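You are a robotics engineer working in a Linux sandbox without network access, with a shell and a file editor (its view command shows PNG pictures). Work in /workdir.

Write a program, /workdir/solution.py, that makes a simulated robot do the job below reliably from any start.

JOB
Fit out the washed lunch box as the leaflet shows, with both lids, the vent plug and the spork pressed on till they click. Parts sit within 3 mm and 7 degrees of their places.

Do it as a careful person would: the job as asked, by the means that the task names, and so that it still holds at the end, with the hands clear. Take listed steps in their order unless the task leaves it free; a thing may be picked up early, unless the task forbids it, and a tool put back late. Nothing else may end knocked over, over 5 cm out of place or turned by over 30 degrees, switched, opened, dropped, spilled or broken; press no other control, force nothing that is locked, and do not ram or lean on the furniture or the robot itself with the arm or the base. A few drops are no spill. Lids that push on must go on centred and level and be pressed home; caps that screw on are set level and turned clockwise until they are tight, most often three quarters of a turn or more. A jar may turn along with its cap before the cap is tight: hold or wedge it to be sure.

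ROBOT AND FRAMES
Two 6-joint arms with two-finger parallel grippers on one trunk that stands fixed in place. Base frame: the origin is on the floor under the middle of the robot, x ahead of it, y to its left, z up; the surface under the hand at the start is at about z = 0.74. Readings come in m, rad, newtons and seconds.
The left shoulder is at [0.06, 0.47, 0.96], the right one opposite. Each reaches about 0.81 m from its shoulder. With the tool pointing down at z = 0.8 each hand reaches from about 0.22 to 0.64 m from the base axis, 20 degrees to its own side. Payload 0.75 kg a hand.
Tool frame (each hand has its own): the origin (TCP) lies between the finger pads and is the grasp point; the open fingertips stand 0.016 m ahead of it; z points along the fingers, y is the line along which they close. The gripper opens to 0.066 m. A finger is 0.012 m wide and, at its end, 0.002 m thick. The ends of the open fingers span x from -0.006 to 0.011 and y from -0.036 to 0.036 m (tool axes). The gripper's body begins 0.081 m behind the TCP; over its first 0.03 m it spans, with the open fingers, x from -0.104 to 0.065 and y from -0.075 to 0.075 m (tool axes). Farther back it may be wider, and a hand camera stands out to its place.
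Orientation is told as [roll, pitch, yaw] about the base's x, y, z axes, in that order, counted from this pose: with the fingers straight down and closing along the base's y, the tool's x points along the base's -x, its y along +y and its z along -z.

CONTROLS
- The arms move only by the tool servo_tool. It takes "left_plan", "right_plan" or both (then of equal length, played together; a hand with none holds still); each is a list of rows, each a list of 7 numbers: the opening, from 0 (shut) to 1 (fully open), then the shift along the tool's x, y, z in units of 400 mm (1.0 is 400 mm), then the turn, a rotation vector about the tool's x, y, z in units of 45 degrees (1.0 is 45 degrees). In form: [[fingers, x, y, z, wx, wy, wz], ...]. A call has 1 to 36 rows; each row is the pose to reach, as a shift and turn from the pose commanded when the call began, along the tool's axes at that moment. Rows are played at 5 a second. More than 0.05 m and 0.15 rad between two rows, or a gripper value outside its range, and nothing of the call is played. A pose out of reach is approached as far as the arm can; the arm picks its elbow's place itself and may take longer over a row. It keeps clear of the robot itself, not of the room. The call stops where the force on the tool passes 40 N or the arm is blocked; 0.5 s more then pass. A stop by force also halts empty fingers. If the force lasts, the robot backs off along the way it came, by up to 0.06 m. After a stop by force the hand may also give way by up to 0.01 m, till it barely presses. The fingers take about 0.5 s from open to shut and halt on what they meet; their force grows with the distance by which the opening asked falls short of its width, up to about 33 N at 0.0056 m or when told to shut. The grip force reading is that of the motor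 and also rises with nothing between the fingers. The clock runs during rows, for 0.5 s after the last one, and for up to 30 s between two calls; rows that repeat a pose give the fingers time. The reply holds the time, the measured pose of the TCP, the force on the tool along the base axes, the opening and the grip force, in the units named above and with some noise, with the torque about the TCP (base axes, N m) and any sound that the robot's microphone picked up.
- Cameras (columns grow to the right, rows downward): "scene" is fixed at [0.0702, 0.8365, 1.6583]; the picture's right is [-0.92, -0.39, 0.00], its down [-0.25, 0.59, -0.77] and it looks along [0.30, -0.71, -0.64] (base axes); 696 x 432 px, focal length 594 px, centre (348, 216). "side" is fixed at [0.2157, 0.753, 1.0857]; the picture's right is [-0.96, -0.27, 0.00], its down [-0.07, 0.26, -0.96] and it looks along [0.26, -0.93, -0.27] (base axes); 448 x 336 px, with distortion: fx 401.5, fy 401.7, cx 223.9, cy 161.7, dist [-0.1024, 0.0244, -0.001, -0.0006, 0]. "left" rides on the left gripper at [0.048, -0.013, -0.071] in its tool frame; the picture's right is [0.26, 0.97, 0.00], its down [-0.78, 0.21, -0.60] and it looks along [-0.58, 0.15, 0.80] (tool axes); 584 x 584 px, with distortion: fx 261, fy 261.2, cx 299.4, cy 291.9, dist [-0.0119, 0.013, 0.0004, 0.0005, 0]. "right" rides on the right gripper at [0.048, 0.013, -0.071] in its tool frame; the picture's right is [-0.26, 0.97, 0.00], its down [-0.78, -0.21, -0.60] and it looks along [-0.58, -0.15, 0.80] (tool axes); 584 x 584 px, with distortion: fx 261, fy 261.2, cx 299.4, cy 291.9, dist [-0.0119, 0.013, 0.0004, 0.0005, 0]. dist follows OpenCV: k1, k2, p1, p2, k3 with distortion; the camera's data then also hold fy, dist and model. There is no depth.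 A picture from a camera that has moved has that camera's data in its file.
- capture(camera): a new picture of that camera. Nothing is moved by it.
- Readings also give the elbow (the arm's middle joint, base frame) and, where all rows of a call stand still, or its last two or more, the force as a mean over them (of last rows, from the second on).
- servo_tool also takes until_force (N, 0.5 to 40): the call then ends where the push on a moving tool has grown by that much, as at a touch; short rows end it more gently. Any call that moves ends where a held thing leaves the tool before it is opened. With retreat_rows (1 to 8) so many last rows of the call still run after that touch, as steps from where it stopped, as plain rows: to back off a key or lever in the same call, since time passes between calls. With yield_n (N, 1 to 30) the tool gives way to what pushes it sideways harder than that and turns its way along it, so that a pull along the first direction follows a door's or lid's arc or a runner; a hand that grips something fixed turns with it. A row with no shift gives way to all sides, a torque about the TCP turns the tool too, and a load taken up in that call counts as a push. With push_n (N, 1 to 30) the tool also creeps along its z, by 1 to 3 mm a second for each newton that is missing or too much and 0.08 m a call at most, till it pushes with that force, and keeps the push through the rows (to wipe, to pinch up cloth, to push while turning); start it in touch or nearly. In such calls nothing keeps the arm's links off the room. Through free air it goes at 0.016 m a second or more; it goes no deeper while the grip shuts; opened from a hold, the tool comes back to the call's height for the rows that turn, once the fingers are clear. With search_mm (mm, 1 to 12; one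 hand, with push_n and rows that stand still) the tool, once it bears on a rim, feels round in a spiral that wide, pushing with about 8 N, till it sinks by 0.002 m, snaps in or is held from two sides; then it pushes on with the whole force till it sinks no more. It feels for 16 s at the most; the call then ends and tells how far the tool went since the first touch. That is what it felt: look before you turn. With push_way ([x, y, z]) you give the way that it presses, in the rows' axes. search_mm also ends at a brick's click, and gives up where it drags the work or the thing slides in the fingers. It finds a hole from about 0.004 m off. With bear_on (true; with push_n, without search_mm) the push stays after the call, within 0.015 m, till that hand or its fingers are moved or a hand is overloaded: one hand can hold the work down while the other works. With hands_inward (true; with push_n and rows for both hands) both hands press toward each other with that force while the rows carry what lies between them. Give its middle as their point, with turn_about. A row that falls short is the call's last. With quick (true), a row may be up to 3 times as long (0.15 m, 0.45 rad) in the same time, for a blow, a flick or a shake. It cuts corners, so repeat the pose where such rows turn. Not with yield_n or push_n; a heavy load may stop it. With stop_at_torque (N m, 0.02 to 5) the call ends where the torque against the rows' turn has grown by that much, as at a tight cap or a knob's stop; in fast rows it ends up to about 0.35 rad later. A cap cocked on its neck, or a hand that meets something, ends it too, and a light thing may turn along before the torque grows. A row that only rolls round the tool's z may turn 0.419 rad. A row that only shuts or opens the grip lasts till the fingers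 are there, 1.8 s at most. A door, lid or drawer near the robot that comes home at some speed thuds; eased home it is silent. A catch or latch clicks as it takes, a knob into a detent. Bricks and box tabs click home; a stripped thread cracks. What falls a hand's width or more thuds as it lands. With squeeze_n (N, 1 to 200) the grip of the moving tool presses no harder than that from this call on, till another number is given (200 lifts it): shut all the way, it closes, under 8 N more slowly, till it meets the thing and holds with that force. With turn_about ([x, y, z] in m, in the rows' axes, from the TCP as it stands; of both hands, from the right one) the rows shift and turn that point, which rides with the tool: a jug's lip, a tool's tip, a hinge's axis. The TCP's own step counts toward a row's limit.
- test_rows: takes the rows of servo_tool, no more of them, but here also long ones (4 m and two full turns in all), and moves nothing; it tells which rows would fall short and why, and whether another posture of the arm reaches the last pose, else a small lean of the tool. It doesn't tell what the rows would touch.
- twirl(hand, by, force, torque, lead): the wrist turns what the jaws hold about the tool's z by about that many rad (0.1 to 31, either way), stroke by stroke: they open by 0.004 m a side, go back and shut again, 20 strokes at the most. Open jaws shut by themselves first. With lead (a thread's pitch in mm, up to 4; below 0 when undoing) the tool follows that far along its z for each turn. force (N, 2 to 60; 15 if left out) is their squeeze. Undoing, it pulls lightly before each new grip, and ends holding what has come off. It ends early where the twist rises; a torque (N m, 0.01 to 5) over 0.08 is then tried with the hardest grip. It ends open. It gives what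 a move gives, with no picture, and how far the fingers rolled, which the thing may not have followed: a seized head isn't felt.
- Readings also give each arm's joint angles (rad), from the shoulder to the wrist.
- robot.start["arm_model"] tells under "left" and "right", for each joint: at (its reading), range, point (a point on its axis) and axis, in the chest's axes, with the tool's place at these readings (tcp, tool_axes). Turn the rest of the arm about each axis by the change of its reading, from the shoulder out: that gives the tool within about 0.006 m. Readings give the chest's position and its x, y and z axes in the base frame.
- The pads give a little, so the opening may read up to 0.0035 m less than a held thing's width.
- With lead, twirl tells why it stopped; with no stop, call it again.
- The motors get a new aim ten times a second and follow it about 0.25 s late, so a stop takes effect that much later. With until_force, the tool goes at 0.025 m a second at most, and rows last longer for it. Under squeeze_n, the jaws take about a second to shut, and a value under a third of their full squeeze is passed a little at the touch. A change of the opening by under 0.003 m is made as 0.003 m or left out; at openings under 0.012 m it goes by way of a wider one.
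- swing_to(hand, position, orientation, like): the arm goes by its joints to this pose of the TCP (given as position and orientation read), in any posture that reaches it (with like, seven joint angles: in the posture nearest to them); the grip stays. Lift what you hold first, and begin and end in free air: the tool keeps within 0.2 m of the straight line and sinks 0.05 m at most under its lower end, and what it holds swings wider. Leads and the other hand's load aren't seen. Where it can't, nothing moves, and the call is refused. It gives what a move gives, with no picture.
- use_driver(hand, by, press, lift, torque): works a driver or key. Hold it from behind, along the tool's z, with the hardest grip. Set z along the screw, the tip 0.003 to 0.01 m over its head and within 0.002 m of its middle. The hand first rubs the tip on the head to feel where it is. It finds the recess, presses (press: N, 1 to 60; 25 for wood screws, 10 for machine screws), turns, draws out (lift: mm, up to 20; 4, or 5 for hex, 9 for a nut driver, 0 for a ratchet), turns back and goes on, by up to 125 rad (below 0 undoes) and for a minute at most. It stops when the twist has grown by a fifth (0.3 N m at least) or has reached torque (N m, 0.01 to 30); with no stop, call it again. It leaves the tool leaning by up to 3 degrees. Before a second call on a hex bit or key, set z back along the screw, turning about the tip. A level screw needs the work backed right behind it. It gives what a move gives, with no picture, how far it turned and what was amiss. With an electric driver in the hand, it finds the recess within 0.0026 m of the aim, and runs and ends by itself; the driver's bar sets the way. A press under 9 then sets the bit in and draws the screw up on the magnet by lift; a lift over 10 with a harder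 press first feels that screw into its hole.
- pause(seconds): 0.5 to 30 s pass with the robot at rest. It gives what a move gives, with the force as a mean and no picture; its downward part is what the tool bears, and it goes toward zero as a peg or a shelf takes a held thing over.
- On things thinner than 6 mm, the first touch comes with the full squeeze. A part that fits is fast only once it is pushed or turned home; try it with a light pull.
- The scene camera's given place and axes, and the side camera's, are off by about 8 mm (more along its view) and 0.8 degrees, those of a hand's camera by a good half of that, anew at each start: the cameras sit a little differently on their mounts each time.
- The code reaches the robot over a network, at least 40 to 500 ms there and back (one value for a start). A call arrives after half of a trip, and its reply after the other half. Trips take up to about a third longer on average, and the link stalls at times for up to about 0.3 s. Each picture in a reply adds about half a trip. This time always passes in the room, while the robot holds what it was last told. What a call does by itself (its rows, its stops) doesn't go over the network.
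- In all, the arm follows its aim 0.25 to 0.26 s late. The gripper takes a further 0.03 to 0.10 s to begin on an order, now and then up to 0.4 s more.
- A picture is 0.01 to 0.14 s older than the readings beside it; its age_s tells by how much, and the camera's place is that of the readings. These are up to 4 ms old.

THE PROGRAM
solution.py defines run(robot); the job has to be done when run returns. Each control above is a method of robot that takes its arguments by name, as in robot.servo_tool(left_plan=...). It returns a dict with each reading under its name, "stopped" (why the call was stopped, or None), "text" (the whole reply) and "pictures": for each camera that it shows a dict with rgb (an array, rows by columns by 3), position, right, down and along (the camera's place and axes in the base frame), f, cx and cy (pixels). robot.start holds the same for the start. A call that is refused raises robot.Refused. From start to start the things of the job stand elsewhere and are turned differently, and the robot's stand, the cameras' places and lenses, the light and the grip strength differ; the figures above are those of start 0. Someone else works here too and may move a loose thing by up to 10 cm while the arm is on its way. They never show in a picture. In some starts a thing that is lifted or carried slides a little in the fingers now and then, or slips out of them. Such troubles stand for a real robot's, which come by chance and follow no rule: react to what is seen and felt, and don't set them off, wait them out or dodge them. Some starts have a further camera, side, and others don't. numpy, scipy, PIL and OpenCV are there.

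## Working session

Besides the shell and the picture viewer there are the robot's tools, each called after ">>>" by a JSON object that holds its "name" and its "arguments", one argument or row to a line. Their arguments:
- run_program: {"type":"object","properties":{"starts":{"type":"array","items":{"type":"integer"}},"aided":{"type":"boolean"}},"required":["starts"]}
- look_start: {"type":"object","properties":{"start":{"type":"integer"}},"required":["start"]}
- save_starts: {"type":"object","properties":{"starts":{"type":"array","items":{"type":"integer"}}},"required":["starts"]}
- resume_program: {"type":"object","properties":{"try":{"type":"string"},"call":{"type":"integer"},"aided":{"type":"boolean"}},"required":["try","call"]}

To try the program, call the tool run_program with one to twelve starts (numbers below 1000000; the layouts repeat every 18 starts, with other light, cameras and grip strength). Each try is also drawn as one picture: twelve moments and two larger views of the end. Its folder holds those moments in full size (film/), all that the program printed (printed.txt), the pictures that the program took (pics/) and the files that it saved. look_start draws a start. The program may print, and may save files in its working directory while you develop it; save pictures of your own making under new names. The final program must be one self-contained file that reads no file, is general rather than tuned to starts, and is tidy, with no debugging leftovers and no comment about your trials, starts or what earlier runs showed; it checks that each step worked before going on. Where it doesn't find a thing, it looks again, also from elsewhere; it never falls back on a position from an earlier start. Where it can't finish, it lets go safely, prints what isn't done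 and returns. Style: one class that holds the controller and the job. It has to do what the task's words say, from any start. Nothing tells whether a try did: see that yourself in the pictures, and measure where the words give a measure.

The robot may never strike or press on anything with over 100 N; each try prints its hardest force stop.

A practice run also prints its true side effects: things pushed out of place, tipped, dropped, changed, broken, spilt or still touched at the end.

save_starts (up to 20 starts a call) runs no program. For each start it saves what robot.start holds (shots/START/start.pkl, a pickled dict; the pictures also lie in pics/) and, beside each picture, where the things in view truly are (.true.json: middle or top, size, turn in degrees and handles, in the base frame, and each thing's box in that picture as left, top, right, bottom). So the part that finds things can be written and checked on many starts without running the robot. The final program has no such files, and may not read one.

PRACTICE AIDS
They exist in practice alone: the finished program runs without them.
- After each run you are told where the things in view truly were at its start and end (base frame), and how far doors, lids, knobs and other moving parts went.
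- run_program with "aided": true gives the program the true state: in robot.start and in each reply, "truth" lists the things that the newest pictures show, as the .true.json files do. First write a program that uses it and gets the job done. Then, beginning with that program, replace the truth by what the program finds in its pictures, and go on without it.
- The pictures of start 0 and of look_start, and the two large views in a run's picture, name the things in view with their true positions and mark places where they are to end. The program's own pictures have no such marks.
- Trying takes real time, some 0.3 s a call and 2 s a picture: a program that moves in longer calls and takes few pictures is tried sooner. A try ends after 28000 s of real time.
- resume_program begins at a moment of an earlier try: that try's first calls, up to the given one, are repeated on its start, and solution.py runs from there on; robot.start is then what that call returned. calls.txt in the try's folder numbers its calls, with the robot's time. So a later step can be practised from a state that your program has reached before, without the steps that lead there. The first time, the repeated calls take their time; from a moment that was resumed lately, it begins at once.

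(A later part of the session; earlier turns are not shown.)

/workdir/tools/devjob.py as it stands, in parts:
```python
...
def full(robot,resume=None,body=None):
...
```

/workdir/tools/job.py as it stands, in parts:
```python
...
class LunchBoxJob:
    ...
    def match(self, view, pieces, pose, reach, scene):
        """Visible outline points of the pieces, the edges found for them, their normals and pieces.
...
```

>>> {"name": "run_program", "arguments": {
  "starts": [61,62,63,64,65,66,67,68,69,70,71,72]
}}

```text
start 61: the program ran to its end; ended at 708 s after 538 calls; force stops 0; side effects: none; picture: runs/076_start61/film.png
truly, at the start (base frame, m): lunch box middle [0.449, -0.064, 0.77], turned -154.0 degrees; dressing pot middle [0.414, 0.33, 0.76], turned -147.0 degrees; long divider middle [0.622, 0.126, 0.774], turned -82.0 degrees; short divider middle [0.582, 0.121, 0.774], turned -82.0 degrees; ice pack middle [0.383, 0.158, 0.751], turned -148.0 degrees; dressing pot lid middle [0.605, 0.001, 0.746], turned -23.0 degrees; lunch box lid middle [0.537, -0.305, 0.757], turned -38.0 degrees; vent plug middle [0.401, 0.074, 0.75], turned -95.0 degrees; spork middle [0.343, -0.31, 0.757], turned -95.0 degrees; juice jug middle [0.37, 0.557, 0.774], turned -90.0 degrees; juicer motor base middle [0.48, 0.775, 0.779], turned -90.0 degrees; dust cover middle [0.545, 0.575, 0.778], turned -90.0 degrees; drive spindle middle [0.365, 0.93, 0.788], turned -90.0 degrees; spork rest middle [0.343, -0.305, 0.746], turned -95.0 degrees; spindle holder middle [0.365, 0.93, 0.75], turned -90.0 degrees; pulp strainer middle [0.51, 1.0, 0.755], turned -90.0 degrees
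truly, at the end (base frame, m): lunch box middle [0.353, -0.021, 0.77], turned -180.0 degrees; dressing pot middle [0.304, 0.007, 0.764], turned 154.0 degrees; long divider middle [0.342, -0.022, 0.768], turned -90.0 degrees; short divider middle [0.303, -0.022, 0.768], turned 0.0 degrees; ice pack middle [0.396, -0.022, 0.755], turned -180.0 degrees; dressing pot lid middle [0.304, 0.007, 0.782], turned 85.0 degrees; lunch box lid middle [0.353, -0.021, 0.811], turned -180.0 degrees; vent plug middle [0.353, -0.057, 0.814], turned -104.0 degrees; spork middle [0.353, 0.015, 0.81], turned -180.0 degrees; juice jug middle [0.37, 0.557, 0.774], turned -90.0 degrees; dust cover middle [0.545, 0.575, 0.778], turned -90.0 degrees; spork rest middle [0.343, -0.305, 0.746], turned -95.0 degrees; juicer motor base middle [0.48, 0.775, 0.779], turned -90.0 degrees
The lunch box is fitted out.

start 62: the program ran to its end; ended at 788 s after 599 calls; force stops 0; side effects: none; picture: runs/076_start62/film.png
truly, at the start (base frame, m): lunch box middle [0.496, -0.088, 0.77], turned -91.0 degrees; dressing pot middle [0.547, 0.23, 0.76], turned -55.0 degrees; long divider middle [0.627, 0.089, 0.774], turned -101.0 degrees; short divider middle [0.586, 0.097, 0.774], turned -101.0 degrees; ice pack middle [0.36, 0.187, 0.751], turned 155.0 degrees; dressing pot lid middle [0.356, -0.1, 0.746], turned -95.0 degrees; lunch box lid middle [0.568, -0.355, 0.757], turned 84.0 degrees; vent plug middle [0.386, 0.026, 0.75], turned -163.0 degrees; spork middle [0.333, -0.221, 0.757], turned -104.0 degrees; spork rest middle [0.334, -0.216, 0.746], turned -104.0 degrees; peg rack middle [0.608, 0.093, 0.755], turned -101.0 degrees
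truly, at the end (base frame, m): lunch box middle [0.371, 0.019, 0.77], turned -165.0 degrees; dressing pot middle [0.316, 0.034, 0.764], turned -116.0 degrees; long divider middle [0.361, 0.017, 0.768], turned -75.0 degrees; short divider middle [0.323, 0.006, 0.768], turned 15.0 degrees; ice pack middle [0.412, 0.03, 0.755], turned -166.0 degrees; dressing pot lid middle [0.316, 0.034, 0.782], turned -78.0 degrees; lunch box lid middle [0.371, 0.019, 0.811], turned -165.0 degrees; vent plug middle [0.38, -0.015, 0.814], turned -142.0 degrees; spork middle [0.362, 0.054, 0.81], turned -165.0 degrees; juice jug middle [0.37, 0.506, 0.774], turned -90.0 degrees; dust cover middle [0.545, 0.525, 0.778], turned -90.0 degrees; juicer motor base middle [0.48, 0.725, 0.779], turned -90.0 degrees; spork rest middle [0.334, -0.216, 0.746], turned -104.0 degrees
The lunch box is fitted out.

start 63: the program ran to its end; ended at 870 s after 692 calls; force stops 0; side effects: none; picture: runs/076_start63/film.png
truly, at the start (base frame, m): lunch box middle [0.534, -0.117, 0.77], turned 108.0 degrees; dressing pot middle [0.287, 0.053, 0.76], turned -167.0 degrees; long divider middle [0.561, 0.163, 0.774], turned -100.0 degrees; short divider middle [0.521, 0.17, 0.774], turned -100.0 degrees; ice pack middle [0.437, 0.318, 0.751], turned 79.0 degrees; dressing pot lid middle [0.438, 0.069, 0.746], turned 35.0 degrees; lunch box lid middle [0.505, -0.392, 0.757], turned -172.0 degrees; vent plug middle [0.348, 0.009, 0.75], turned -65.0 degrees; spork middle [0.342, -0.241, 0.757], turned -93.0 degrees; spork rest middle [0.342, -0.236, 0.746], turned -93.0 degrees; peg rack middle [0.543, 0.166, 0.755], turned -100.0 degrees
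truly, at the end (base frame, m): lunch box middle [0.331, 0.03, 0.77], turned -91.0 degrees; dressing pot middle [0.301, -0.019, 0.764], turned -90.0 degrees; long divider middle [0.33, 0.019, 0.768], turned -1.0 degrees; short divider middle [0.33, -0.019, 0.768], turned -91.0 degrees; ice pack middle [0.332, 0.072, 0.755], turned 88.0 degrees; dressing pot lid middle [0.301, -0.019, 0.782], turned 60.0 degrees; lunch box lid middle [0.331, 0.03, 0.811], turned -91.0 degrees; vent plug middle [0.367, 0.03, 0.814], turned -117.0 degrees; spork middle [0.295, 0.031, 0.81], turned -91.0 degrees; juice jug middle [0.37, 0.556, 0.774], turned -90.0 degrees; dust cover middle [0.545, 0.575, 0.778], turned -90.0 degrees; spork rest middle [0.342, -0.236, 0.746], turned -92.0 degrees; juicer motor base middle [0.48, 0.775, 0.779], turned -90.0 degrees; peg rack middle [0.543, 0.166, 0.755], turned -100.0 degrees
The lunch box is fitted out.

start 64: the program ran to its end; ended at 1552 s after 914 calls; force stops 0; side effects: none; picture: runs/076_start64/film.png
truly, at the start (base frame, m): lunch box middle [0.509, -0.091, 0.77], turned -179.0 degrees; dressing pot middle [0.318, 0.125, 0.76], turned 62.0 degrees; long divider middle [0.577, 0.12, 0.774], turned -104.0 degrees; short divider middle [0.537, 0.129, 0.774], turned -104.0 degrees; ice pack middle [0.428, 0.322, 0.751], turned 163.0 degrees; dressing pot lid middle [0.329, 0.021, 0.746], turned -21.0 degrees; lunch box lid middle [0.481, -0.3, 0.757], turned -88.0 degrees; vent plug middle [0.36, -0.051, 0.75], turned -153.0 degrees; spork middle [0.326, -0.249, 0.757], turned -78.0 degrees; spork rest middle [0.325, -0.244, 0.746], turned -78.0 degrees; peg rack middle [0.559, 0.124, 0.755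], turned -104.0 degrees
truly, at the end (base frame, m): lunch box middle [0.38, 0.013, 0.77], turned -135.0 degrees; dressing pot middle [0.325, -0.001, 0.764], turned 70.0 degrees; long divider middle [0.373, 0.005, 0.768], turned -46.0 degrees; short divider middle [0.345, -0.022, 0.768], turned -136.0 degrees; ice pack middle [0.41, 0.041, 0.755], turned -135.0 degrees; dressing pot lid middle [0.325, -0.001, 0.782], turned -16.0 degrees; lunch box lid middle [0.38, 0.013, 0.811], turned -135.0 degrees; vent plug middle [0.405, -0.012, 0.814], turned 153.0 degrees; spork middle [0.355, 0.038, 0.81], turned -136.0 degrees; juice jug middle [0.37, 0.556, 0.774], turned -90.0 degrees; dust cover middle [0.545, 0.575, 0.778], turned -90.0 degrees; spork rest middle [0.327, -0.246, 0.746], turned -77.0 degrees; juicer motor base middle [0.48, 0.775, 0.779], turned -90.0 degrees
Setback: the plug slipped out of the fingers
Setback: the spork does not go into its place
Setback: the lid is not where it was
Setback: the spork slipped out of the fingers
The lunch box is fitted out.

start 65: the program ran to its end; ended at 743 s after 550 calls; force stops 0; side effects: none; picture: runs/076_start65/film.png
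truly, at the start (base frame, m): lunch box middle [0.454, -0.072, 0.77], turned -86.0 degrees; dressing pot middle [0.332, -0.114, 0.76], turned 94.0 degrees; long divider middle [0.587, 0.124, 0.774], turned -93.0 degrees; short divider middle [0.546, 0.127, 0.774], turned -93.0 degrees; ice pack middle [0.469, 0.274, 0.751], turned 145.0 degrees; dressing pot lid middle [0.303, -0.017, 0.746], turned 175.0 degrees; lunch box lid middle [0.519, -0.356, 0.757], turned 103.0 degrees; vent plug middle [0.484, -0.201, 0.75], turned -23.0 degrees; spork middle [0.351, -0.24, 0.757], turned -94.0 degrees; spork rest middle [0.352, -0.235, 0.746], turned -94.0 degrees; peg rack middle [0.568, 0.125, 0.755], turned -93.0 degrees
truly, at the end (base frame, m): lunch box middle [0.321, 0.033, 0.77], turned -89.0 degrees; dressing pot middle [0.293, -0.016, 0.764], turned 48.0 degrees; long divider middle [0.321, 0.022, 0.768], turned 1.0 degrees; short divider middle [0.322, -0.016, 0.768], turned -88.0 degrees; ice pack middle [0.321, 0.074, 0.755], turned 91.0 degrees; dressing pot lid middle [0.293, -0.016, 0.782], turned -131.0 degrees; lunch box lid middle [0.321, 0.033, 0.811], turned -89.0 degrees; vent plug middle [0.357, 0.034, 0.814], turned 26.0 degrees; spork middle [0.285, 0.032, 0.81], turned -88.0 degrees; juice jug middle [0.37, 0.556, 0.774], turned -90.0 degrees; dust cover middle [0.545, 0.575, 0.778], turned -90.0 degrees; spork rest middle [0.352, -0.235, 0.746], turned -94.0 degrees
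The lunch box is fitted out.

start 66: the program ran to its end; ended at 746 s after 472 calls; force stops 0; side effects: none; picture: runs/076_start66/film.png
truly, at the start (base frame, m): lunch box middle [0.422, -0.107, 0.77], turned 175.0 degrees; dressing pot middle [0.558, 0.024, 0.76], turned 113.0 degrees; long divider middle [0.456, 0.06, 0.774], turned -90.0 degrees; short divider middle [0.415, 0.059, 0.774], turned -90.0 degrees; ice pack middle [0.475, 0.194, 0.751], turned -23.0 degrees; dressing pot lid middle [0.336, 0.211, 0.746], turned -113.0 degrees; lunch box lid middle [0.627, -0.385, 0.757], turned 146.0 degrees; vent plug middle [0.308, -0.269, 0.75], turned -108.0 degrees; spork middle [0.414, -0.262, 0.757], turned -67.0 degrees; peg rack middle [0.437, 0.06, 0.755], turned -90.0 degrees; spork rest middle [0.412, -0.257, 0.746], turned -67.0 degrees
truly, at the end (base frame, m): lunch box middle [0.321, 0.023, 0.77], turned -91.0 degrees; dressing pot middle [0.292, -0.025, 0.764], turned 11.0 degrees; long divider middle [0.321, 0.012, 0.768], turned -1.0 degrees; short divider middle [0.32, -0.026, 0.768], turned -91.0 degrees; ice pack middle [0.323, 0.064, 0.755], turned 89.0 degrees; dressing pot lid middle [0.292, -0.025, 0.782], turned -65.0 degrees; lunch box lid middle [0.321, 0.023, 0.811], turned -91.0 degrees; vent plug middle [0.357, 0.022, 0.814], turned -90.0 degrees; spork middle [0.285, 0.023, 0.81], turned -91.0 degrees; spork rest middle [0.412, -0.257, 0.746], turned -67.0 degrees
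Setback: the lid does not lie as expected
The lunch box is fitted out.

start 67: the program ran to its end; ended at 1261 s after 727 calls; force stops 0; side effects: none; picture: runs/076_start67/film.png
truly, at the start (base frame, m): lunch box middle [0.527, -0.129, 0.77], turned -85.0 degrees; dressing pot middle [0.307, -0.156, 0.76], turned 178.0 degrees; long divider middle [0.451, 0.134, 0.774], turned -71.0 degrees; short divider middle [0.412, 0.12, 0.774], turned -71.0 degrees; ice pack middle [0.364, -0.024, 0.751], turned -110.0 degrees; dressing pot lid middle [0.606, 0.048, 0.746], turned -38.0 degrees; lunch box lid middle [0.638, -0.382, 0.757], turned 9.0 degrees; vent plug middle [0.339, -0.102, 0.75], turned -150.0 degrees; spork middle [0.408, -0.198, 0.757], turned -93.0 degrees; peg rack middle [0.433, 0.128, 0.755], turned -71.0 degrees; spork rest middle [0.408, -0.193, 0.746], turned -93.0 degrees
truly, at the end (base frame, m): lunch box middle [0.362, 0.003, 0.77], turned 120.0 degrees; dressing pot middle [0.362, 0.06, 0.764], turned 143.0 degrees; long divider middle [0.357, 0.012, 0.768], turned -150.0 degrees; short divider middle [0.337, 0.045, 0.768], turned -59.0 degrees; ice pack middle [0.384, -0.034, 0.755], turned -60.0 degrees; dressing pot lid middle [0.362, 0.06, 0.782], turned -169.0 degrees; lunch box lid middle [0.362, 0.003, 0.811], turned 120.0 degrees; vent plug middle [0.331, -0.016, 0.815], turned -168.0 degrees; spork middle [0.393, 0.021, 0.81], turned 120.0 degrees; juice jug middle [0.37, 0.556, 0.774], turned -90.0 degrees; dust cover middle [0.545, 0.575, 0.778], turned -90.0 degrees; spork rest middle [0.408, -0.193, 0.746], turned -93.0 degrees; peg rack middle [0.434, 0.128, 0.755], turned -71.0 degrees
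Setback: the pot lid lies askew in the fingers
The lunch box is fitted out.

start 68: the program ran to its end; ended at 745 s after 531 calls; force stops 0; side effects: none; picture: runs/076_start68/film.png
truly, at the start (base frame, m): lunch box middle [0.462, -0.1, 0.77], turned -16.0 degrees; dressing pot middle [0.478, 0.089, 0.76], turned 50.0 degrees; long divider middle [0.605, 0.164, 0.774], turned -79.0 degrees; short divider middle [0.565, 0.156, 0.774], turned -79.0 degrees; ice pack middle [0.401, 0.184, 0.751], turned -96.0 degrees; dressing pot lid middle [0.439, 0.275, 0.746], turned -173.0 degrees; lunch box lid middle [0.544, -0.324, 0.757], turned 38.0 degrees; vent plug middle [0.343, -0.406, 0.75], turned -113.0 degrees; spork middle [0.378, -0.29, 0.757], turned -107.0 degrees; spork rest middle [0.379, -0.285, 0.746], turned -107.0 degrees
truly, at the end (base frame, m): lunch box middle [0.333, 0.037, 0.77], turned 92.0 degrees; dressing pot middle [0.361, 0.086, 0.764], turned 91.0 degrees; long divider middle [0.332, 0.048, 0.768], turned -178.0 degrees; short divider middle [0.331, 0.087, 0.768], turned -88.0 degrees; ice pack middle [0.335, -0.006, 0.755], turned -88.0 degrees; dressing pot lid middle [0.361, 0.086, 0.782], turned -142.0 degrees; lunch box lid middle [0.333, 0.037, 0.811], turned 92.0 degrees; vent plug middle [0.297, 0.035, 0.814], turned -32.0 degrees; spork middle [0.369, 0.038, 0.81], turned 92.0 degrees; dust cover middle [0.545, 0.575, 0.778], turned -90.0 degrees; spork rest middle [0.379, -0.285, 0.746], turned -107.0 degrees
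Setback: the box does not lie as expected
The lunch box is fitted out.

start 69: the program ran to its end; ended at 712 s after 492 calls; force stops 0; side effects: none; picture: runs/076_start69/film.png
truly, at the start (base frame, m): lunch box middle [0.409, -0.071, 0.77], turned 153.0 degrees; dressing pot middle [0.335, 0.324, 0.76], turned 24.0 degrees; long divider middle [0.545, 0.168, 0.774], turned -65.0 degrees; short divider middle [0.507, 0.151, 0.774], turned -65.0 degrees; ice pack middle [0.297, 0.123, 0.751], turned 9.0 degrees; dressing pot lid middle [0.39, 0.14, 0.746], turned -150.0 degrees; lunch box lid middle [0.475, -0.352, 0.757], turned 96.0 degrees; vent plug middle [0.611, -0.097, 0.75], turned -93.0 degrees; spork middle [0.299, -0.267, 0.757], turned -92.0 degrees; peg rack middle [0.527, 0.16, 0.755], turned -65.0 degrees; spork rest middle [0.299, -0.262, 0.746], turned -92.0 degrees
truly, at the end (base frame, m): lunch box middle [0.358, -0.02, 0.77], turned -179.0 degrees; dressing pot middle [0.308, 0.008, 0.764], turned -37.0 degrees; long divider middle [0.347, -0.021, 0.768], turned -90.0 degrees; short divider middle [0.308, -0.021, 0.768], turned 0.0 degrees; ice pack middle [0.4, -0.019, 0.755], turned 180.0 degrees; dressing pot lid middle [0.308, 0.008, 0.782], turned 163.0 degrees; lunch box lid middle [0.358, -0.02, 0.811], turned -179.0 degrees; vent plug middle [0.358, -0.057, 0.814], turned -47.0 degrees; spork middle [0.357, 0.016, 0.81], turned -179.0 degrees; juice jug middle [0.37, 0.557, 0.774], turned -90.0 degrees; dust cover middle [0.545, 0.575, 0.778], turned -90.0 degrees; spork rest middle [0.299, -0.262, 0.746], turned -92.0 degrees; juicer motor base middle [0.48, 0.775, 0.779], turned -90.0 degrees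; peg rack middle [0.526, 0.16, 0.755], turned -65.0 degrees
The lunch box is fitted out.

start 70: the program ran to its end; ended at 788 s after 597 calls; force stops 0; side effects: none; picture: runs/076_start70/film.png
truly, at the start (base frame, m): lunch box middle [0.534, -0.066, 0.77], turned 154.0 degrees; dressing pot middle [0.407, 0.131, 0.76], turned 169.0 degrees; long divider middle [0.576, 0.122, 0.774], turned -92.0 degrees; short divider middle [0.535, 0.124, 0.774], turned -92.0 degrees; ice pack middle [0.497, 0.307, 0.751], turned 86.0 degrees; dressing pot lid middle [0.365, 0.016, 0.746], turned -19.0 degrees; lunch box lid middle [0.628, -0.361, 0.757], turned -172.0 degrees; vent plug middle [0.561, -0.208, 0.75], turned -180.0 degrees; spork middle [0.337, -0.176, 0.757], turned -104.0 degrees; spork rest middle [0.338, -0.171, 0.746], turned -104.0 degrees; peg rack middle [0.557, 0.123, 0.755], turned -92.0 degrees
truly, at the end (base frame, m): lunch box middle [0.369, 0.003, 0.77], turned -165.0 degrees; dressing pot middle [0.315, 0.018, 0.764], turned 137.0 degrees; long divider middle [0.359, 0.0, 0.768], turned -75.0 degrees; short divider middle [0.321, -0.01, 0.768], turned 15.0 degrees; ice pack middle [0.411, 0.013, 0.755], turned 15.0 degrees; dressing pot lid middle [0.315, 0.018, 0.782], turned -45.0 degrees; lunch box lid middle [0.369, 0.003, 0.811], turned -165.0 degrees; vent plug middle [0.379, -0.032, 0.814], turned 148.0 degrees; spork middle [0.36, 0.038, 0.81], turned -164.0 degrees; juice jug middle [0.37, 0.557, 0.774], turned -90.0 degrees; dust cover middle [0.545, 0.575, 0.778], turned -90.0 degrees; spork rest middle [0.338, -0.171, 0.746], turned -103.0 degrees; juicer motor base middle [0.48, 0.775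, 0.779], turned -90.0 degrees
The lunch box is fitted out.

start 71: the program ran to its end; ended at 764 s after 598 calls; force stops 0; side effects: none; picture: runs/076_start71/film.png
truly, at the start (base frame, m): lunch box middle [0.55, -0.173, 0.77], turned 3.0 degrees; dressing pot middle [0.554, 0.025, 0.76], turned -167.0 degrees; long divider middle [0.558, 0.138, 0.774], turned -104.0 degrees; short divider middle [0.518, 0.148, 0.774], turned -104.0 degrees; ice pack middle [0.418, 0.218, 0.751], turned 13.0 degrees; dressing pot lid middle [0.397, 0.025, 0.746], turned 94.0 degrees; lunch box lid middle [0.636, -0.424, 0.757], turned 27.0 degrees; vent plug middle [0.432, -0.037, 0.75], turned -34.0 degrees; spork middle [0.356, -0.246, 0.757], turned -83.0 degrees; spork rest middle [0.356, -0.242, 0.746], turned -83.0 degrees; peg rack middle [0.539, 0.143, 0.755], turned -104.0 degrees
truly, at the end (base frame, m): lunch box middle [0.369, 0.043, 0.77], turned 91.0 degrees; dressing pot middle [0.397, 0.093, 0.764], turned 175.0 degrees; long divider middle [0.368, 0.054, 0.768], turned -179.0 degrees; short divider middle [0.368, 0.094, 0.768], turned -89.0 degrees; ice pack middle [0.37, 0.001, 0.755], turned -89.0 degrees; dressing pot lid middle [0.397, 0.093, 0.782], turned -142.0 degrees; lunch box lid middle [0.369, 0.043, 0.811], turned 91.0 degrees; vent plug middle [0.332, 0.042, 0.815], turned -10.0 degrees; spork middle [0.405, 0.044, 0.81], turned 91.0 degrees; juice jug middle [0.42, 0.506, 0.774], turned -90.0 degrees; dust cover middle [0.595, 0.525, 0.778], turned -90.0 degrees; spork rest middle [0.356, -0.241, 0.746], turned -83.0 degrees; juicer motor base middle [0.53, 0.725, 0.779], turned -90.0 degrees
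Setback: the lid does not lie as expected
The lunch box is fitted out.

start 72: the program ran to its end; ended at 932 s after 584 calls; force stops 0; side effects: none; picture: runs/076_start72/film.png
truly, at the start (base frame, m): lunch box middle [0.516, -0.016, 0.77], turned 173.0 degrees; dressing pot middle [0.368, 0.209, 0.76], turned 2.0 degrees; long divider middle [0.586, 0.151, 0.774], turned -70.0 degrees; short divider middle [0.547, 0.137, 0.774], turned -70.0 degrees; ice pack middle [0.449, 0.242, 0.751], turned -24.0 degrees; dressing pot lid middle [0.331, 0.022, 0.746], turned 104.0 degrees; lunch box lid middle [0.523, -0.385, 0.757], turned 26.0 degrees; vent plug middle [0.507, -0.121, 0.75], turned -131.0 degrees; spork middle [0.313, -0.211, 0.757], turned -102.0 degrees; spork rest middle [0.314, -0.207, 0.746], turned -102.0 degrees; peg rack middle [0.568, 0.145, 0.755], turned -70.0 degrees
truly, at the end (base frame, m): lunch box middle [0.33, 0.023, 0.77], turned 90.0 degrees; dressing pot middle [0.36, 0.072, 0.764], turned 50.0 degrees; long divider middle [0.33, 0.033, 0.768], turned 180.0 degrees; short divider middle [0.331, 0.073, 0.768], turned -90.0 degrees; ice pack middle [0.33, -0.019, 0.755], turned 89.0 degrees; dressing pot lid middle [0.36, 0.072, 0.782], turned 166.0 degrees; lunch box lid middle [0.33, 0.023, 0.811], turned 89.0 degrees; vent plug middle [0.294, 0.023, 0.814], turned -75.0 degrees; spork middle [0.366, 0.022, 0.81], turned 89.0 degrees; spork rest middle [0.314, -0.207, 0.746], turned -102.0 degrees
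Setback: the lid slipped out of the fingers
The lunch box is fitted out.
```

```bash
cd /workdir; awk '/MARK lid/{p=1} p' runs/076_start64/full.txt | grep -a -v "down \[\|  press\|approach\|lowered\|relax" | cut -c1-165 | head -150
```

```text
MARK lid 541
[550] study plug [525.4 319.  752.7] [(111, 88, 90, 1, [0.91, 0.87, 0.96]), (109, 88, 90, 1, [0.89, 0.85, 0.96]), (108, 88, 90, 1, [0.91, 0.82, 0.96]), (68, 123, 123
[550] ===== aside plug left 7.53 [580. 320. 740.] 0.0 130.0
[554] track plug 47 0.94 [-2.8  0.2 -2.1 -0.1  1.2 -0. ] [0.1 0.1 0.7 0.3 0.3 0.4] -0.28 
[564] closed 18.5 [-1.6 -0.   0.1] -0.28 32.8
[566] grip plug 37 0.95 [-0.   0.2 -1.   0.1 -0.8 -0.1] 0.29 
[569] grip plug 38 0.95 [-0.1 -0.1 -0.2  0.  -0.2 -0. ] 0.41 
[595] study plug [586.4 322.2 755.4] [(110, 2, 0, 0, [0.95, 0.95, 0.92]), (110, 2, 0, 0, [0.95, 0.95, 0.92]), (110, 2, 0, 1, [0.95, 0.95, 0.92]), (71, 153, 153, 5, [
[597] track plug 42 0.95 [-0.7 -3.3 -0.3  0.1 -0.1 -0.1] [0.1 0.1 0.7 0.3 0.3 1. ] -0.2 
[597] ===== plug left 0.72 -10.0
[601] track plug 49 0.96 [ 0.8  0.4  0.  -0.1  0.1  0. ] [0.4 0.1 0.6 0.3 0.3 1. ] -0.25 
[607] closed 18.5 [ 0.1  0.  -1.6] -0.34 33.1
[609] grip plug 36 0.86 [ 0.8  0.2  0.3  0.1  0.4 -0. ] -0.05 
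[611] grip plug 37 0.95 [-0.1  0.   0.1  0.   0.1  0. ] -0.39 
[611] track lid 554 0.78 [ 0.4 -1.1  0.9 -0.3  0.2 -0.1] [0.1 0.1 0.1 0.1 0.1 0.1] -0.33 
[614] grip plug 35 0.88 [ 0.  -0.   0.1  0.   0.  -0. ] -0.31 
[614] track lid 588 0.83 [-0.4 -0.3  0.4  0.1 -0.  -0.1] [0.1 0.1 0.1 0.1 0.1 0.1] -0.24 wide
[614] line up 30.0 [-0.8 -0.5  1.   0.5  0.2 -0. ]
[620] grip plug 37 0.9 [ 0.1 -0.1  0.1  0.   0.  -0. ] -0.16 
[620] track lid 584 0.75 [ 0.1  0.2  0.2 -0.1 -0.   0.1] [0.1 0.  0.1 0.1 0.1 0. ] -0.26 
[620] line up 14.0 [ 0.3 -0.9  0.6  0.9  0.6  0.1]
[628] grip plug 36 0.86 [ 0.1 -0.1  0.1  0.1  0.  -0. ] -0.2 
[628] sunk 3.1 [ 1.8  0.6  2.7  0.2 -2.1  0. ]
[631] heard: snap
[635] snaps 1
[637] track lid 420 0.8 [ 0.   0.3 -0.4  0.1 -0.2 -0.1] [0.1 0.1 0.1 0.1 0.2 0.1] -0.17 
[637] measure plug 37 0.95 37 0.95 [-0.1 -0.5 -0.2  0.  -0.1 -0.1] [0.1 0.2 0.5 0.2 0.2 1.9]
MARK plug 638
[641] track spork 164 0.95 [-0.   0.   0.6  0.   0.  -0. ] [0.1 0.1 0.4 0.3 0.3 0.1] 0.3 
[641] flip 2220.53
[641] ===== spork right 2.14 -15.0
[645] track spork 179 0.84 [-1.2  0.6 -0.2  0.1 -0.1  0. ] [0.2 0.1 0.3 0.3 0.2 0.1] 0.21 wide
[645] flip 4961.84
[653] closed 11.9 [-0.9 -0.   0.3] -0.23 33.0
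[655]   other 127 0.74 [-0.3 -0.1 -1.8  0.3 -0.1  0.4]
[655] grip spork 107 0.61 [-0.3 -0.3 -0.1  0.1  0.3  0.5] -0.06 SLID
[657]   other 99 0.57 [ 1.9 -0.7  6.9 -0.  -0.2 -0.2]
[657] grip spork 91 0.52 [ 1.1  0.8  0.4  0.1 -0.2 -0.3] -0.38 
[657] track lid 371 0.8 [ 0.   1.4 -1.5  0.5 -0.1  0.1] [0.1 0.1 0.2 0.1 0.2 0.1] -0.34 
[661]   other 116 0.67 [ 1.6 -0.8  5.8  0.  -0.8 -0.1]
[661] grip spork 96 0.55 [ 1.7  0.7  0.5  0.5 -0.6 -0.4] -0.16 
[661] track lid 406 0.74 [ 0.2  0.2  0.5  0.1 -0.1 -0.2] [0.1 0.  0.1 0.1 0.1 0.1] -0.37 wide
[661] line up 30.0 [-0.8  0.9 -0.1 -0.1 -0.3 -0.2]
[667]   other 100 0.57 [ 1.8  0.5  1.   0.1 -0.8 -0.2]
[667] grip spork 96 0.55 [ 1.8  0.7  0.5  0.5 -0.6 -0.5] -0.2 
[667] track lid 338 0.62 [-0.1 -0.1  0.4 -0.6 -0.  -0.1] [0.1 0.  0.1 0.1 0.1 0.1] -0.27 
[667] line up 15.0 [-0.1 -0.2  0.7 -0.1  0.4 -0.2]
[673]   other 95 0.54 [ 1.4 -0.2  3.7  0.   1.2 -0.3]
[673] grip spork 94 0.54 [ 0.3  0.3  1.   0.4 -1.1 -0.9] -0.54 
[673] sunk 5.05 [-0.9 -0.5  4.4 -0.1  0.5  0.1]
[673] BLOCKED
[678]   other 114 0.65 [ 1.7 -0.8  6.   0.   2.4 -0. ]
[678] grip spork 89 0.51 [ 1.1  0.7  0.3  0.5 -0.3 -0.9] 0.0 
[678] track lid 363 0.72 [ 0.2 -0.3 -0.7  0.5 -0.   0.1] [0.1 0.1 0.1 0.1 0.1 0.1] -0.4 wide
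[678] line up 30.0 [-0.1 -0.9 -1.5 -0.5 -0.2 -0. ]
[684]   other 97 0.55 [ 0.7  0.6  0.3  0.   1.6 -0.2]
[684] grip spork 94 0.54 [ 0.7  0.6  0.8  0.5 -0.8 -1. ] -0.02 
[684] track lid 374 0.68 [-0.1  0.2  0.3 -0.1  0.1  0.1] [0.1 0.  0.1 0.1 0.1 0.1] -0.39 
[684] line up 15.0 [-0.3  0.3 -0.3  0.  -0.4  0.2]
[690]   other 102 0.58 [ 0.5 -0.5  3.9  0.   0.7 -0.4]
[690] grip spork 88 0.5 [ 0.3  0.3  1.   0.3 -1.  -0.9] -0.6 
[690] sunk 5.59 [-1.5 -0.6  5.1 -0.4  0.3  0. ]
[690] BLOCKED
[695]   other 116 0.66 [ 1.7 -0.9  5.9  0.   2.3 -0. ]
[695] grip spork 92 0.53 [ 1.   0.6  0.5  0.5 -0.6 -0.9] 0.05 
[695] track lid 394 0.74 [-0.3 -0.3 -0.1  0.2 -0.1 -0. ] [0.1 0.  0.1 0.1 0.1 0.1] -0.33 
[695] line up 30.0 [ 0.1  1.  -1.7  0.  -0.2 -0.1]
[700]   other 96 0.55 [ 0.8  0.6  0.3  0.   1.5 -0.2]
[700] grip spork 90 0.52 [ 0.8  0.6  0.7  0.6 -0.8 -1. ] -0.08 
[700] track lid 367 0.67 [-0.3  0.1 -0.  -0.2  0.1 -0.1] [0.1 0.  0.1 0.1 0.1 0.1] -0.31 
[700] line up 15.0 [-0.1  0.7  1.3 -0.2 -0.1  0. ]
[703]   other 101 0.57 [0.5 0.3 2.3 0.1 2.6 0. ]
[703] grip spork 94 0.53 [ 0.8  0.6  0.7  0.6 -0.8 -1. ] -0.03 
[703] sunk 11.64 [ 0.   0.8 11.  -0.2  0.4 -0.2]
[703] BLOCKED
[709]   other 116 0.66 [ 1.6 -0.9  5.9  0.   2.4 -0. ]
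[709] grip spork 93 0.53 [ 0.7  0.7  0.6  0.6 -0.7 -1. ] 0.09 
[709] track lid 356 0.69 [-0.3 -0.2  0.2  0.1 -0.   0.1] [0.1 0.1 0.1 0.1 0.1 0.1] -0.3 
[709] line up 30.0 [ 0.4  0.1  0.6 -1.3  0.2 -0.1]
[712]   other 86 0.49 [ 1.7 -0.1  3.7  0.   1.2 -0.3]
[712] grip spork 87 0.5 [ 0.7  0.6  0.7  0.6 -0.8 -1. ] 0.08 
[712] track lid 300 0.6 [-0.1  0.1  0.2 -0.1  0.1  0.1] [0.1 0.  0.1 0.1 0.1 0.1] -0.41 
[712] line up 15.0 [-0.1 -0.7 -0.5 -1.1  0.3 -0.1]
[718]   other 110 0.63 [ 1.4 -0.2  3.8  0.   1.9 -0.3]
[718] grip spork 92 0.53 [ 0.3  0.4  0.7  0.3 -0.6 -1. ] -0.57 
[718] sunk 5.76 [-1.7  0.8  4.6 -0.7  1.3 -0.1]
[718] BLOCKED
[721]   other 114 0.64 [ 1.7 -0.8  5.6  0.   3.2 -0.1]
[721] grip spork 93 0.53 [ 0.7  0.7  0.5  0.3 -0.4 -1.1] 0.13 
[721] track lid 413 0.78 [-0.4 -0.7 -0.4 -0.  -0.1 -0. ] [0.1 0.  0.1 0.1 0.1 0.1] -0.38 wide
[721] line up 30.0 [-0.1 -0.4 -1.4 -0.8  0.  -0. ]
[731]   other 91 0.52 [ 1.4  0.1  2.7 -0.   1.8 -0.4]
[731] grip spork 95 0.54 [ 0.8  0.7  0.5  0.3 -0.4 -1.1] 0.05 
[731] track lid 311 0.6 [ 0.4 -0.1  0.1 -0.1  0.1  0. ] [0.1 0.  0.1 0.1 0.1 0.1] -0.32 
[731] line up 15.0 [ 0.3  0.2  0.8 -0.3  0.1  0. ]
[738]   other 122 0.68 [ 2.2 -1.1  7.5  0.   5.4  0. ]
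[738] grip spork 87 0.5 [ 0.5  0.6  0.4  0.4 -0.2 -1.3] -0.07 
[738] sunk 5.39 [-2.6 -0.5  4.2 -0.2  1.3  0.1]
[738] BLOCKED
[742]   other 106 0.61 [ 2.7  0.4  1.2 -0.   3.  -0.2]
[742] grip spork 96 0.54 [ 0.7  0.8  0.3  0.2 -0.1 -1.3] 0.28 
[742] track lid 395 0.73 [-0.  -0.1  0.2  0.2 -0.1  0.5] [0.1 0.1 0.1 0.1 0.1 0.1] -0.39 
[742] line up 30.0 [-0.4 -1.1  0.3 -1.2  0.5  0.6]
[752]   other 105 0.6 [ 2.6  0.3  1.3 -0.   2.9 -0.2]
[752] grip spork 95 0.54 [ 0.7  0.8  0.3  0.2 -0.  -1.3] 0.16 
[752] track lid 388 0.66 [-0.1 -0.2  0.  -0.1  0.   0.1] [0.1 0.  0.1 0.1 0.1 0.1] -0.36 
[752] line up 15.0 [-0.4  0.  -0.9 -0.3  0.5  0.3]
[758]   other 118 0.66 [ 1.8 -0.8  5.7  0.   3.7 -0.2]
[758] grip spork 94 0.53 [ 0.4  0.5  0.5  0.2 -0.3 -1.1] -0.34 
[758] sunk 5.39 [-0.5 -0.3  4.4 -0.1  0.8 -0.2]
[758] BLOCKED
Setback: the spork does not go into its place
[780] track lid 535 0.79 [-2.  -1.9  0.5 -0.6  0.3  0.1] [0.1 0.  0.2 0.2 0.2 0.1] -0.16 
[783] track spork 161 0.94 [ 0.  -0.   0.9  0.   0.   0. ] [0.1 0.1 0.4 0.3 0.3 0.1] 0.34 
[783] flip 2187.95
[783] ===== spork right 4.51 25.0
[787] track spork 175 0.91 [-0.7 -0.3  0.2 -0.1 -0.  -0.1] [0.2 0.1 0.2 0.3 0.3 0.1] 0.27 
[787] flip 2891.41
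[794] closed 11.9 [ 0.4 -0.  -0.5] 0.1 33.0
[796] grip spork 107 0.97 [ 0.  -0.5  0.  -0.1 -0.1  0.1] -0.09 
[799] grip spork 108 0.96 [ 0.1  0.6  0.1  0.3  0.3 -0.7] -0.13 
[799] track lid 171 0.56 [ 0.5  0.7  0.1  0.5  0.2 -0.2] [0.1 0.1 0.3 0.1 0.2 0.1] -0.14 
[803] grip spork 108 0.95 [ 0.2  0.6  0.1  0.3  0.3 -0.7] -0.11 
[803] track lid 210 0.6 [-0.   0.2  0.   0.  -0.1  0. ] [0.1 0.1 0.3 0.1 0.1 0.1] -0.28 
[803] line up 30.0 [-0.1 -0.6 -0.5 -1.4  0.2 -0.1]
[811] grip spork 108 0.96 [ 0.1  0.5  0.   0.3  0.3 -0.6] -0.01 
[811] track lid 260 0.67 [ 0.1  0.  -0.8 -0.  -0.1 -0. ] [0.1 0.1 0.2 0.1 0.1 0.1] -0.5 
[811] line up 15.0 [ 0.2 -0.2 -1.7 -1.4  0.3  0.2]
[817] grip spork 89 0.81 [-0.4  0.5  0.2  0.  -0.1 -0.1] -0.71 
[817] sunk 9.37 [-1.2 -0.5  8.2 -0.8  1.5  0.3]
[817] BLOCKED
[821] grip spork 91 0.81 [-0.3  0.6  0.2  0.  -0.1 -0.1] -0.72 
[821] track lid 226 0.6 [-1.4 -0.6  0.2  0.   0.  -0.5] [0.1 0.1 0.2 0.1 0.1 0.1] -0.36 
[821] line up 30.0 [ 1.2  0.4  1.7 -1.  -0.1 -0.7]
[825] grip spork 89 0.81 [-0.4  0.5  0.2 -0.  -0.2 -0. ] -0.7 
[825] track lid 277 0.69 [-0.1  0.1 -0.1 -0.  -0.1  0.1] [0.1 0.1 0.2 0.1 0.1 0.1] -0.59 
[825] line up 15.0 [ 0.7 -0.2 -0.5 -1.  -0.2 -0.2]
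[838]   other 105 0.98 [-2.   0.3  1.2 -0.  -1.1  0.1]
[838] grip spork 89 0.79 [-0.2  0.6  0.2 -0.1 -0.2  0.2] -0.75 
[838] sunk 7.1 [-1.9 -0.4  5.9 -0.6  1.2 -0.1]
[838] BLOCKED
[843]   other 106 0.98 [-2.1  0.4  1.2 -0.  -0.8  0. ]
[843] grip spork 89 0.79 [-0.2  0.6  0.2 -0.1 -0.2  0.1] -0.73 
[843] track lid 199 0.52 [ 0.2 -2.   4.2 -0.4 -0.2 -0.5] [0.1 0.1 0.2 0.1 0.2 0.1] 0.53 wide
Setback: the lid is not where it was
[846] STOPPED stopped in row 20 (right hand): the held thing left the tool; the commanded pose is now the measured one
Setback: the spork slipped out of the fingers
[853] track lid 548 0.81 [-1.9 -1.2  1.  -0.5 -0.1 -0.3] [0.1 0.  0.2 0.2 0.2 0.1] -0.16 
[856] track spork 0 0.0 [-0. -0.  0.  0.  0.  0.] [1.5 1.5 0.7 0.3 0.3 1. ] 0.0 
[860] track spork 156 0.86 [-0.   0.1  0.8  0.1 -0.3  0.3] [0.1 0.1 0.4 0.3 0.3 0.1] 0.34 
```

```bash
cd /workdir/tools; cat show.py; python show.py 076_start64 1 654:g 660:g 795:g 837:g; awk '/MARK lid/{p=1} p' ../runs/076_start64/full.txt | grep -a -v "down \[\|  press\|approach\|lowered\|relax" | cut -c1-165 | tail -n +151
```

```text
"""show.py RUN call[:name,name] ... : pictures with fits redone"""
from devjob import *
D=load(sys.argv[1]);ims=[];sc=float(sys.argv[2])
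for a in sys.argv[3:]:
    i,_,names=a.partition(':');i=str(min(k+1 for k in shots(D) if k+1>=int(i)));J,v,tr=viewat(D,int(i)-1);fits=[];J.robot=SimpleNamespace(calls=[0]*int(i))
    f0=J.fit_pieces
    for a in J.arms.values(): a.in_view=getattr(a,"in_view",50)
    def spy(*a,**k): fits.append(f0(*a,**k));return fits[-1]
    J.fit_pieces=spy;keep=[]
    for n in filter(None,names.replace('_',' ').split(',')):
        fits.clear();J.check_grip(v) if n=='g' else J.track(v,n);keep.append(max(fits,key=lambda f:f.count))
    im=pic(J,v,fits=keep,sc=sc,crop=(0,0,584,500));cv2.putText(im,i,(4,20),0,.7,(0,255,255),2);ims.append(im)
mont(ims,'../view/a.png',3 if len(ims)!=4 else 2)
[655]   other 127 0.74 [-0.3 -0.1 -1.8  0.3 -0.1  0.4]
[655] grip spork 107 0.61 [-0.3 -0.3 -0.1  0.1  0.3  0.5] -0.06 SLID
[661]   other 116 0.67 [ 1.6 -0.8  5.8  0.  -0.8 -0.1]
[661] grip spork 96 0.55 [ 1.7  0.7  0.5  0.5 -0.6 -0.4] -0.16 
[796] grip spork 107 0.97 [ 0.  -0.5  0.  -0.1 -0.1  0.1] -0.09 
[838]   other 105 0.98 [-2.   0.3  1.2 -0.  -1.1  0.1]
[838] grip spork 89 0.79 [-0.2  0.6  0.2 -0.1 -0.2  0.2] -0.75 
[860] flip 1625.9
[860] ===== spork right 6.92 -10.0
[864] track spork 202 0.88 [-0.4  0.3 -0.1  0.2 -0.1  0. ] [0.2 0.1 0.3 0.3 0.2 0.1] 0.33 
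[864] flip 5918.3
[872] closed 11.9 [-0.1  0.  -0.6] -0.35 32.9
[874]   other 128 0.74 [-0.2  0.5 -1.7  1.1 -1.8 -1.3]
[874] grip spork 130 0.75 [ 0.   0.1 -0.1  1.3 -0.9 -1. ] 0.72 
[876]   other 126 0.72 [ 0.1  0.1  0.5  0.  -0.3 -0.1]
[876] grip spork 125 0.72 [ 0.1  0.1  0.2  0.2 -0.4 -0.1] 0.45 
[876] track lid 348 0.81 [ 0.2  1.5 -1.5  0.5 -0.3 -0.3] [0.1 0.1 0.1 0.1 0.2 0.1] -0.46 
[880]   other 131 0.75 [ 0.1  0.1  0.   0.  -0.7 -0. ]
[880] grip spork 130 0.75 [ 0.1  0.   0.2  0.3 -0.5  0. ] 0.52 
[880] track lid 359 0.8 [ 0.5 -0.2  0.1  0.1 -0.1 -0. ] [0.1 0.  0.1 0.1 0.1 0.1] -0.47 
[880] line up 30.0 [ 0.5  0.7 -0.8  0.2 -0.7 -0.2]
[888]   other 133 0.77 [ 0.   0.5 -1.9  0.  -0.6 -0.1]
[888] grip spork 129 0.74 [ 0.   0.1  0.2  0.3 -0.5  0.1] 0.5 
[888] track lid 320 0.68 [-0.2 -0.2  0.3  0.   0.1  0.1] [0.1 0.  0.1 0.1 0.1 0.1] -0.38 
[888] line up 15.0 [-0.5 -0.6 -1.8 -0.2 -0.4  0.1]
[900]   other 134 0.78 [-0.1  0.3 -1.4  0.  -1.   0. ]
[900] grip spork 127 0.73 [-0.1  0.   0.2  0.2 -0.3  0.3] 0.25 
[900] sunk 3.11 [-1.3 -0.1  2.8 -0.1 -0.2 -0. ]
[903] heard: snap
[907] snaps 1
[909] track lid 367 0.69 [-0.7  0.6 -0.9 -0.2  0.1 -0.3] [0.2 0.1 0.2 0.2 0.2 0.1] -0.32 wide
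[909] measure spork 155 0.93 155 0.93 [ 0.4 -0.2  0.8  0.  -0.1 -0.1] [0.2 0.  0.4 0.2 0.2 0.1]
MARK spork 910
The lunch box is fitted out.
```

View /workdir/view/a.png

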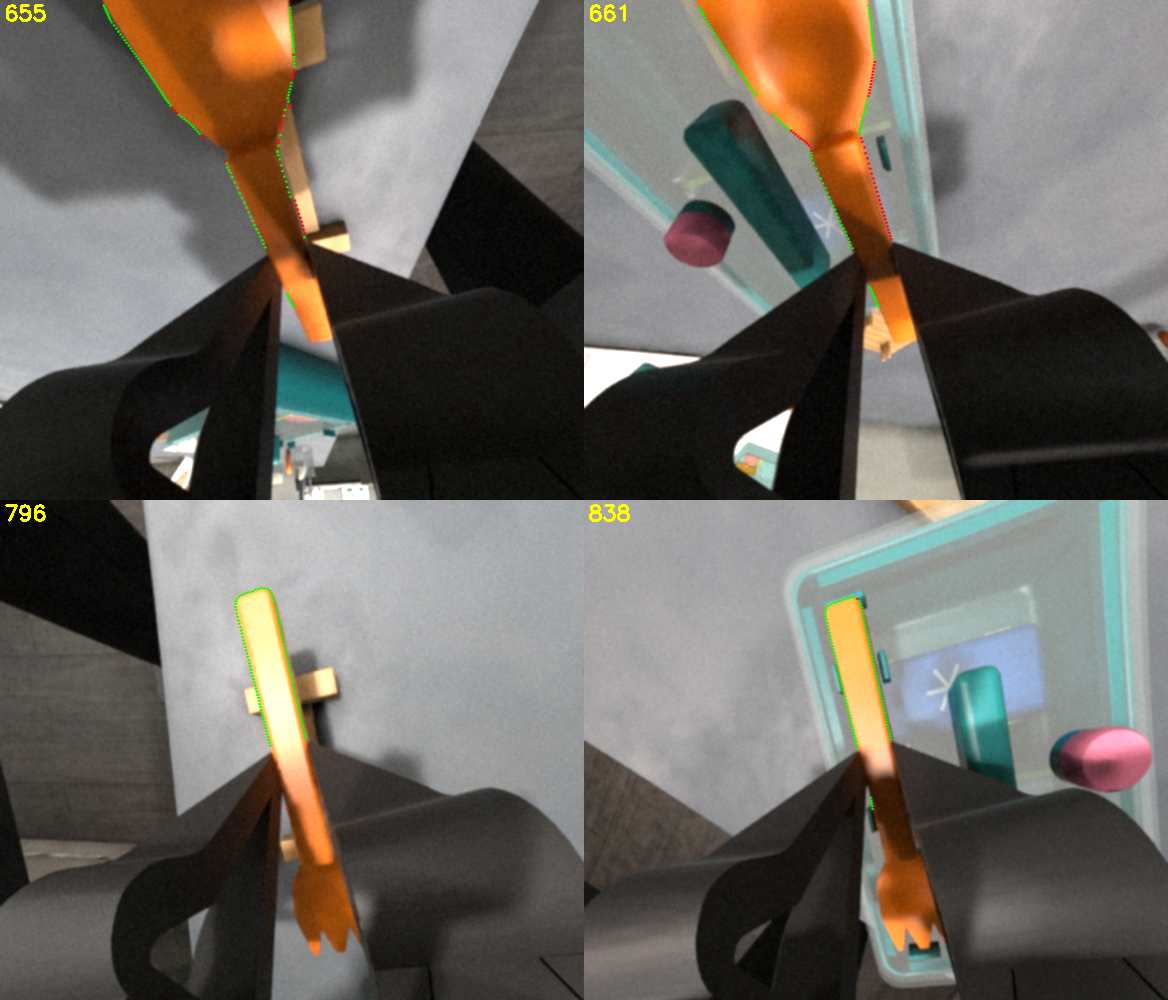

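```bash
cd /workdir/tools; cat > st1.py <<'E'
import glob,re,sys,collections
runs=[f for p in sys.argv[2:] for f in sorted(glob.glob(f'/workdir/runs/{p}*/full.txt'))]
want=sys.argv[1].replace('_',' ')
for f in runs:
    L=open(f,errors='ignore').read().split('\n');cur=None;out=[]
    for l in L:
        m=re.match(r'\[\d+\] ===== (?!aside)(.*?) (left|right) (\S+) (\S+)',l)
        if m:
            cur=m.group(1)
            if cur==want: out.append(f'| {m.group(2)[0]} lean {m.group(4)}');first=True
        if l.startswith('MARK') or '===== aside' in l: cur=None
        if cur!=want: continue
        m=re.match(r'\[\d+\] grip .*? (\d+) (\d\.\d+) ',l)
        if m and first: out.append(f'g{m.group(1)}/{m.group(2)}');first=False
        if 'SLID' in l: out.append('S')
        m=re.match(r'\[\d+\] sunk (\S+)',l)
        if m: out.append(m.group(1))
        if 'BLOCKED' in l: out.append('B')
        if 'heard: snap' in l: out.append('*')
        if l.startswith('Setback'): out.append('['+l[9:40]+']')
    print(f.split('/')[-2],' '.join(out)[:230])
E
python st1.py spork 043 045 047 060 076
```

```text
043_start21 
043_start22 | r lean -5.0 g129/0.98 5.38 B 4.86 *
043_start23 | r lean 0.0 g123/0.87 1.73 *
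043_start24 | r lean 0.0 g118/0.83 1.61 *
043_start25 | r lean -10.0 g114/0.75 1.66 *
043_start26 | r lean -20.0 g112/0.62 3.25 *
045_start27 | r lean 0.0 g151/0.98 3.07 *
045_start28 | r lean -15.0 g71/0.46 S 4.71 *
045_start29 | r lean -5.0 g126/0.81 0.86 *
045_start30 | r lean -5.0 g137/0.78 2.86 *
045_start31 | r lean -5.0 g141/0.81 2.39 *
045_start32 | r lean 5.0 g147/0.86 2.38 *
045_start33 | r lean -20.0 g117/0.61 2.27 *
045_start34 | r lean -10.0 g115/0.72 2.13 *
045_start35 | r lean 10.0 g131/0.82 S 2.26 *
045_start36 | r lean 5.0 g148/0.87 2.16 *
045_start37 | r lean -5.0 g129/0.98 2.75 *
045_start38 
047_start39 | r lean 0.0 g141/0.87 2.27 *
047_start40 | r lean 0.0 g110/0.98 1.47 *
047_start41 | r lean 0.0 g96/0.87 2.2 *
047_start42 | r lean 0.0 g115/0.88 1.35 *
047_start43 | r lean -10.0 g115/0.7 1.36 *
047_start44 | r lean -20.0 g123/0.64 1.71 *
047_start45 | r lean 0.0 g130/0.82 1.58 *
047_start46 | r lean -10.0 g127/0.67 2.75 *
047_start47 | r lean -5.0 g105/0.64 2.59 *
047_start48 | r lean -5.0 g108/0.71 3.02 *
047_start49 | r lean 10.0 g119/0.8 2.48 *
047_start50 | r lean -5.0 g113/0.89 4.17 *
060_start54 | r lean 0.0 g141/0.84 S -0.79 *
060_start55 | r lean -5.0 g102/0.87 1.09 *
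060_start56 | r lean 20.0 g129/0.98 2.6 *
076_start61 | r lean -5.0 g136/0.83 2.16 *
076_start62 | r lean -20.0 g100/0.67 3.07 *
076_start63 | r lean -5.0 g119/0.7 S 5.06 B 10.49 B 10.21 B 5.56 B 5.66 B 4.99 *
076_start64 | r lean -15.0 g107/0.61 S 5.05 B 5.59 B 11.64 B 5.76 B 5.39 B 5.39 B [the spork does not go into its ] | r lean 25.0 g107/0.97 9.37 B 7.1 B [the lid is not where it was] [the spork slipped out of the fi] | r lean -10.0 g130/0.75 
076_start65 | r lean -5.0 g121/0.79 2.39 *
076_start66 | r lean -5.0 g128/0.78 2.75 *
076_start67 | r lean 15.0 g139/0.83 3.15 *
076_start68 | r lean 5.0 g144/0.87 2.22 *
076_start69 | r lean -10.0 g107/0.72 1.08 *
076_start70 | r lean -15.0 g132/0.74 2.99 *
076_start71 | r lean 15.0 g102/0.69 4.22 *
076_start72 | r lean 5.0 g135/0.82 S 0.04 *
```

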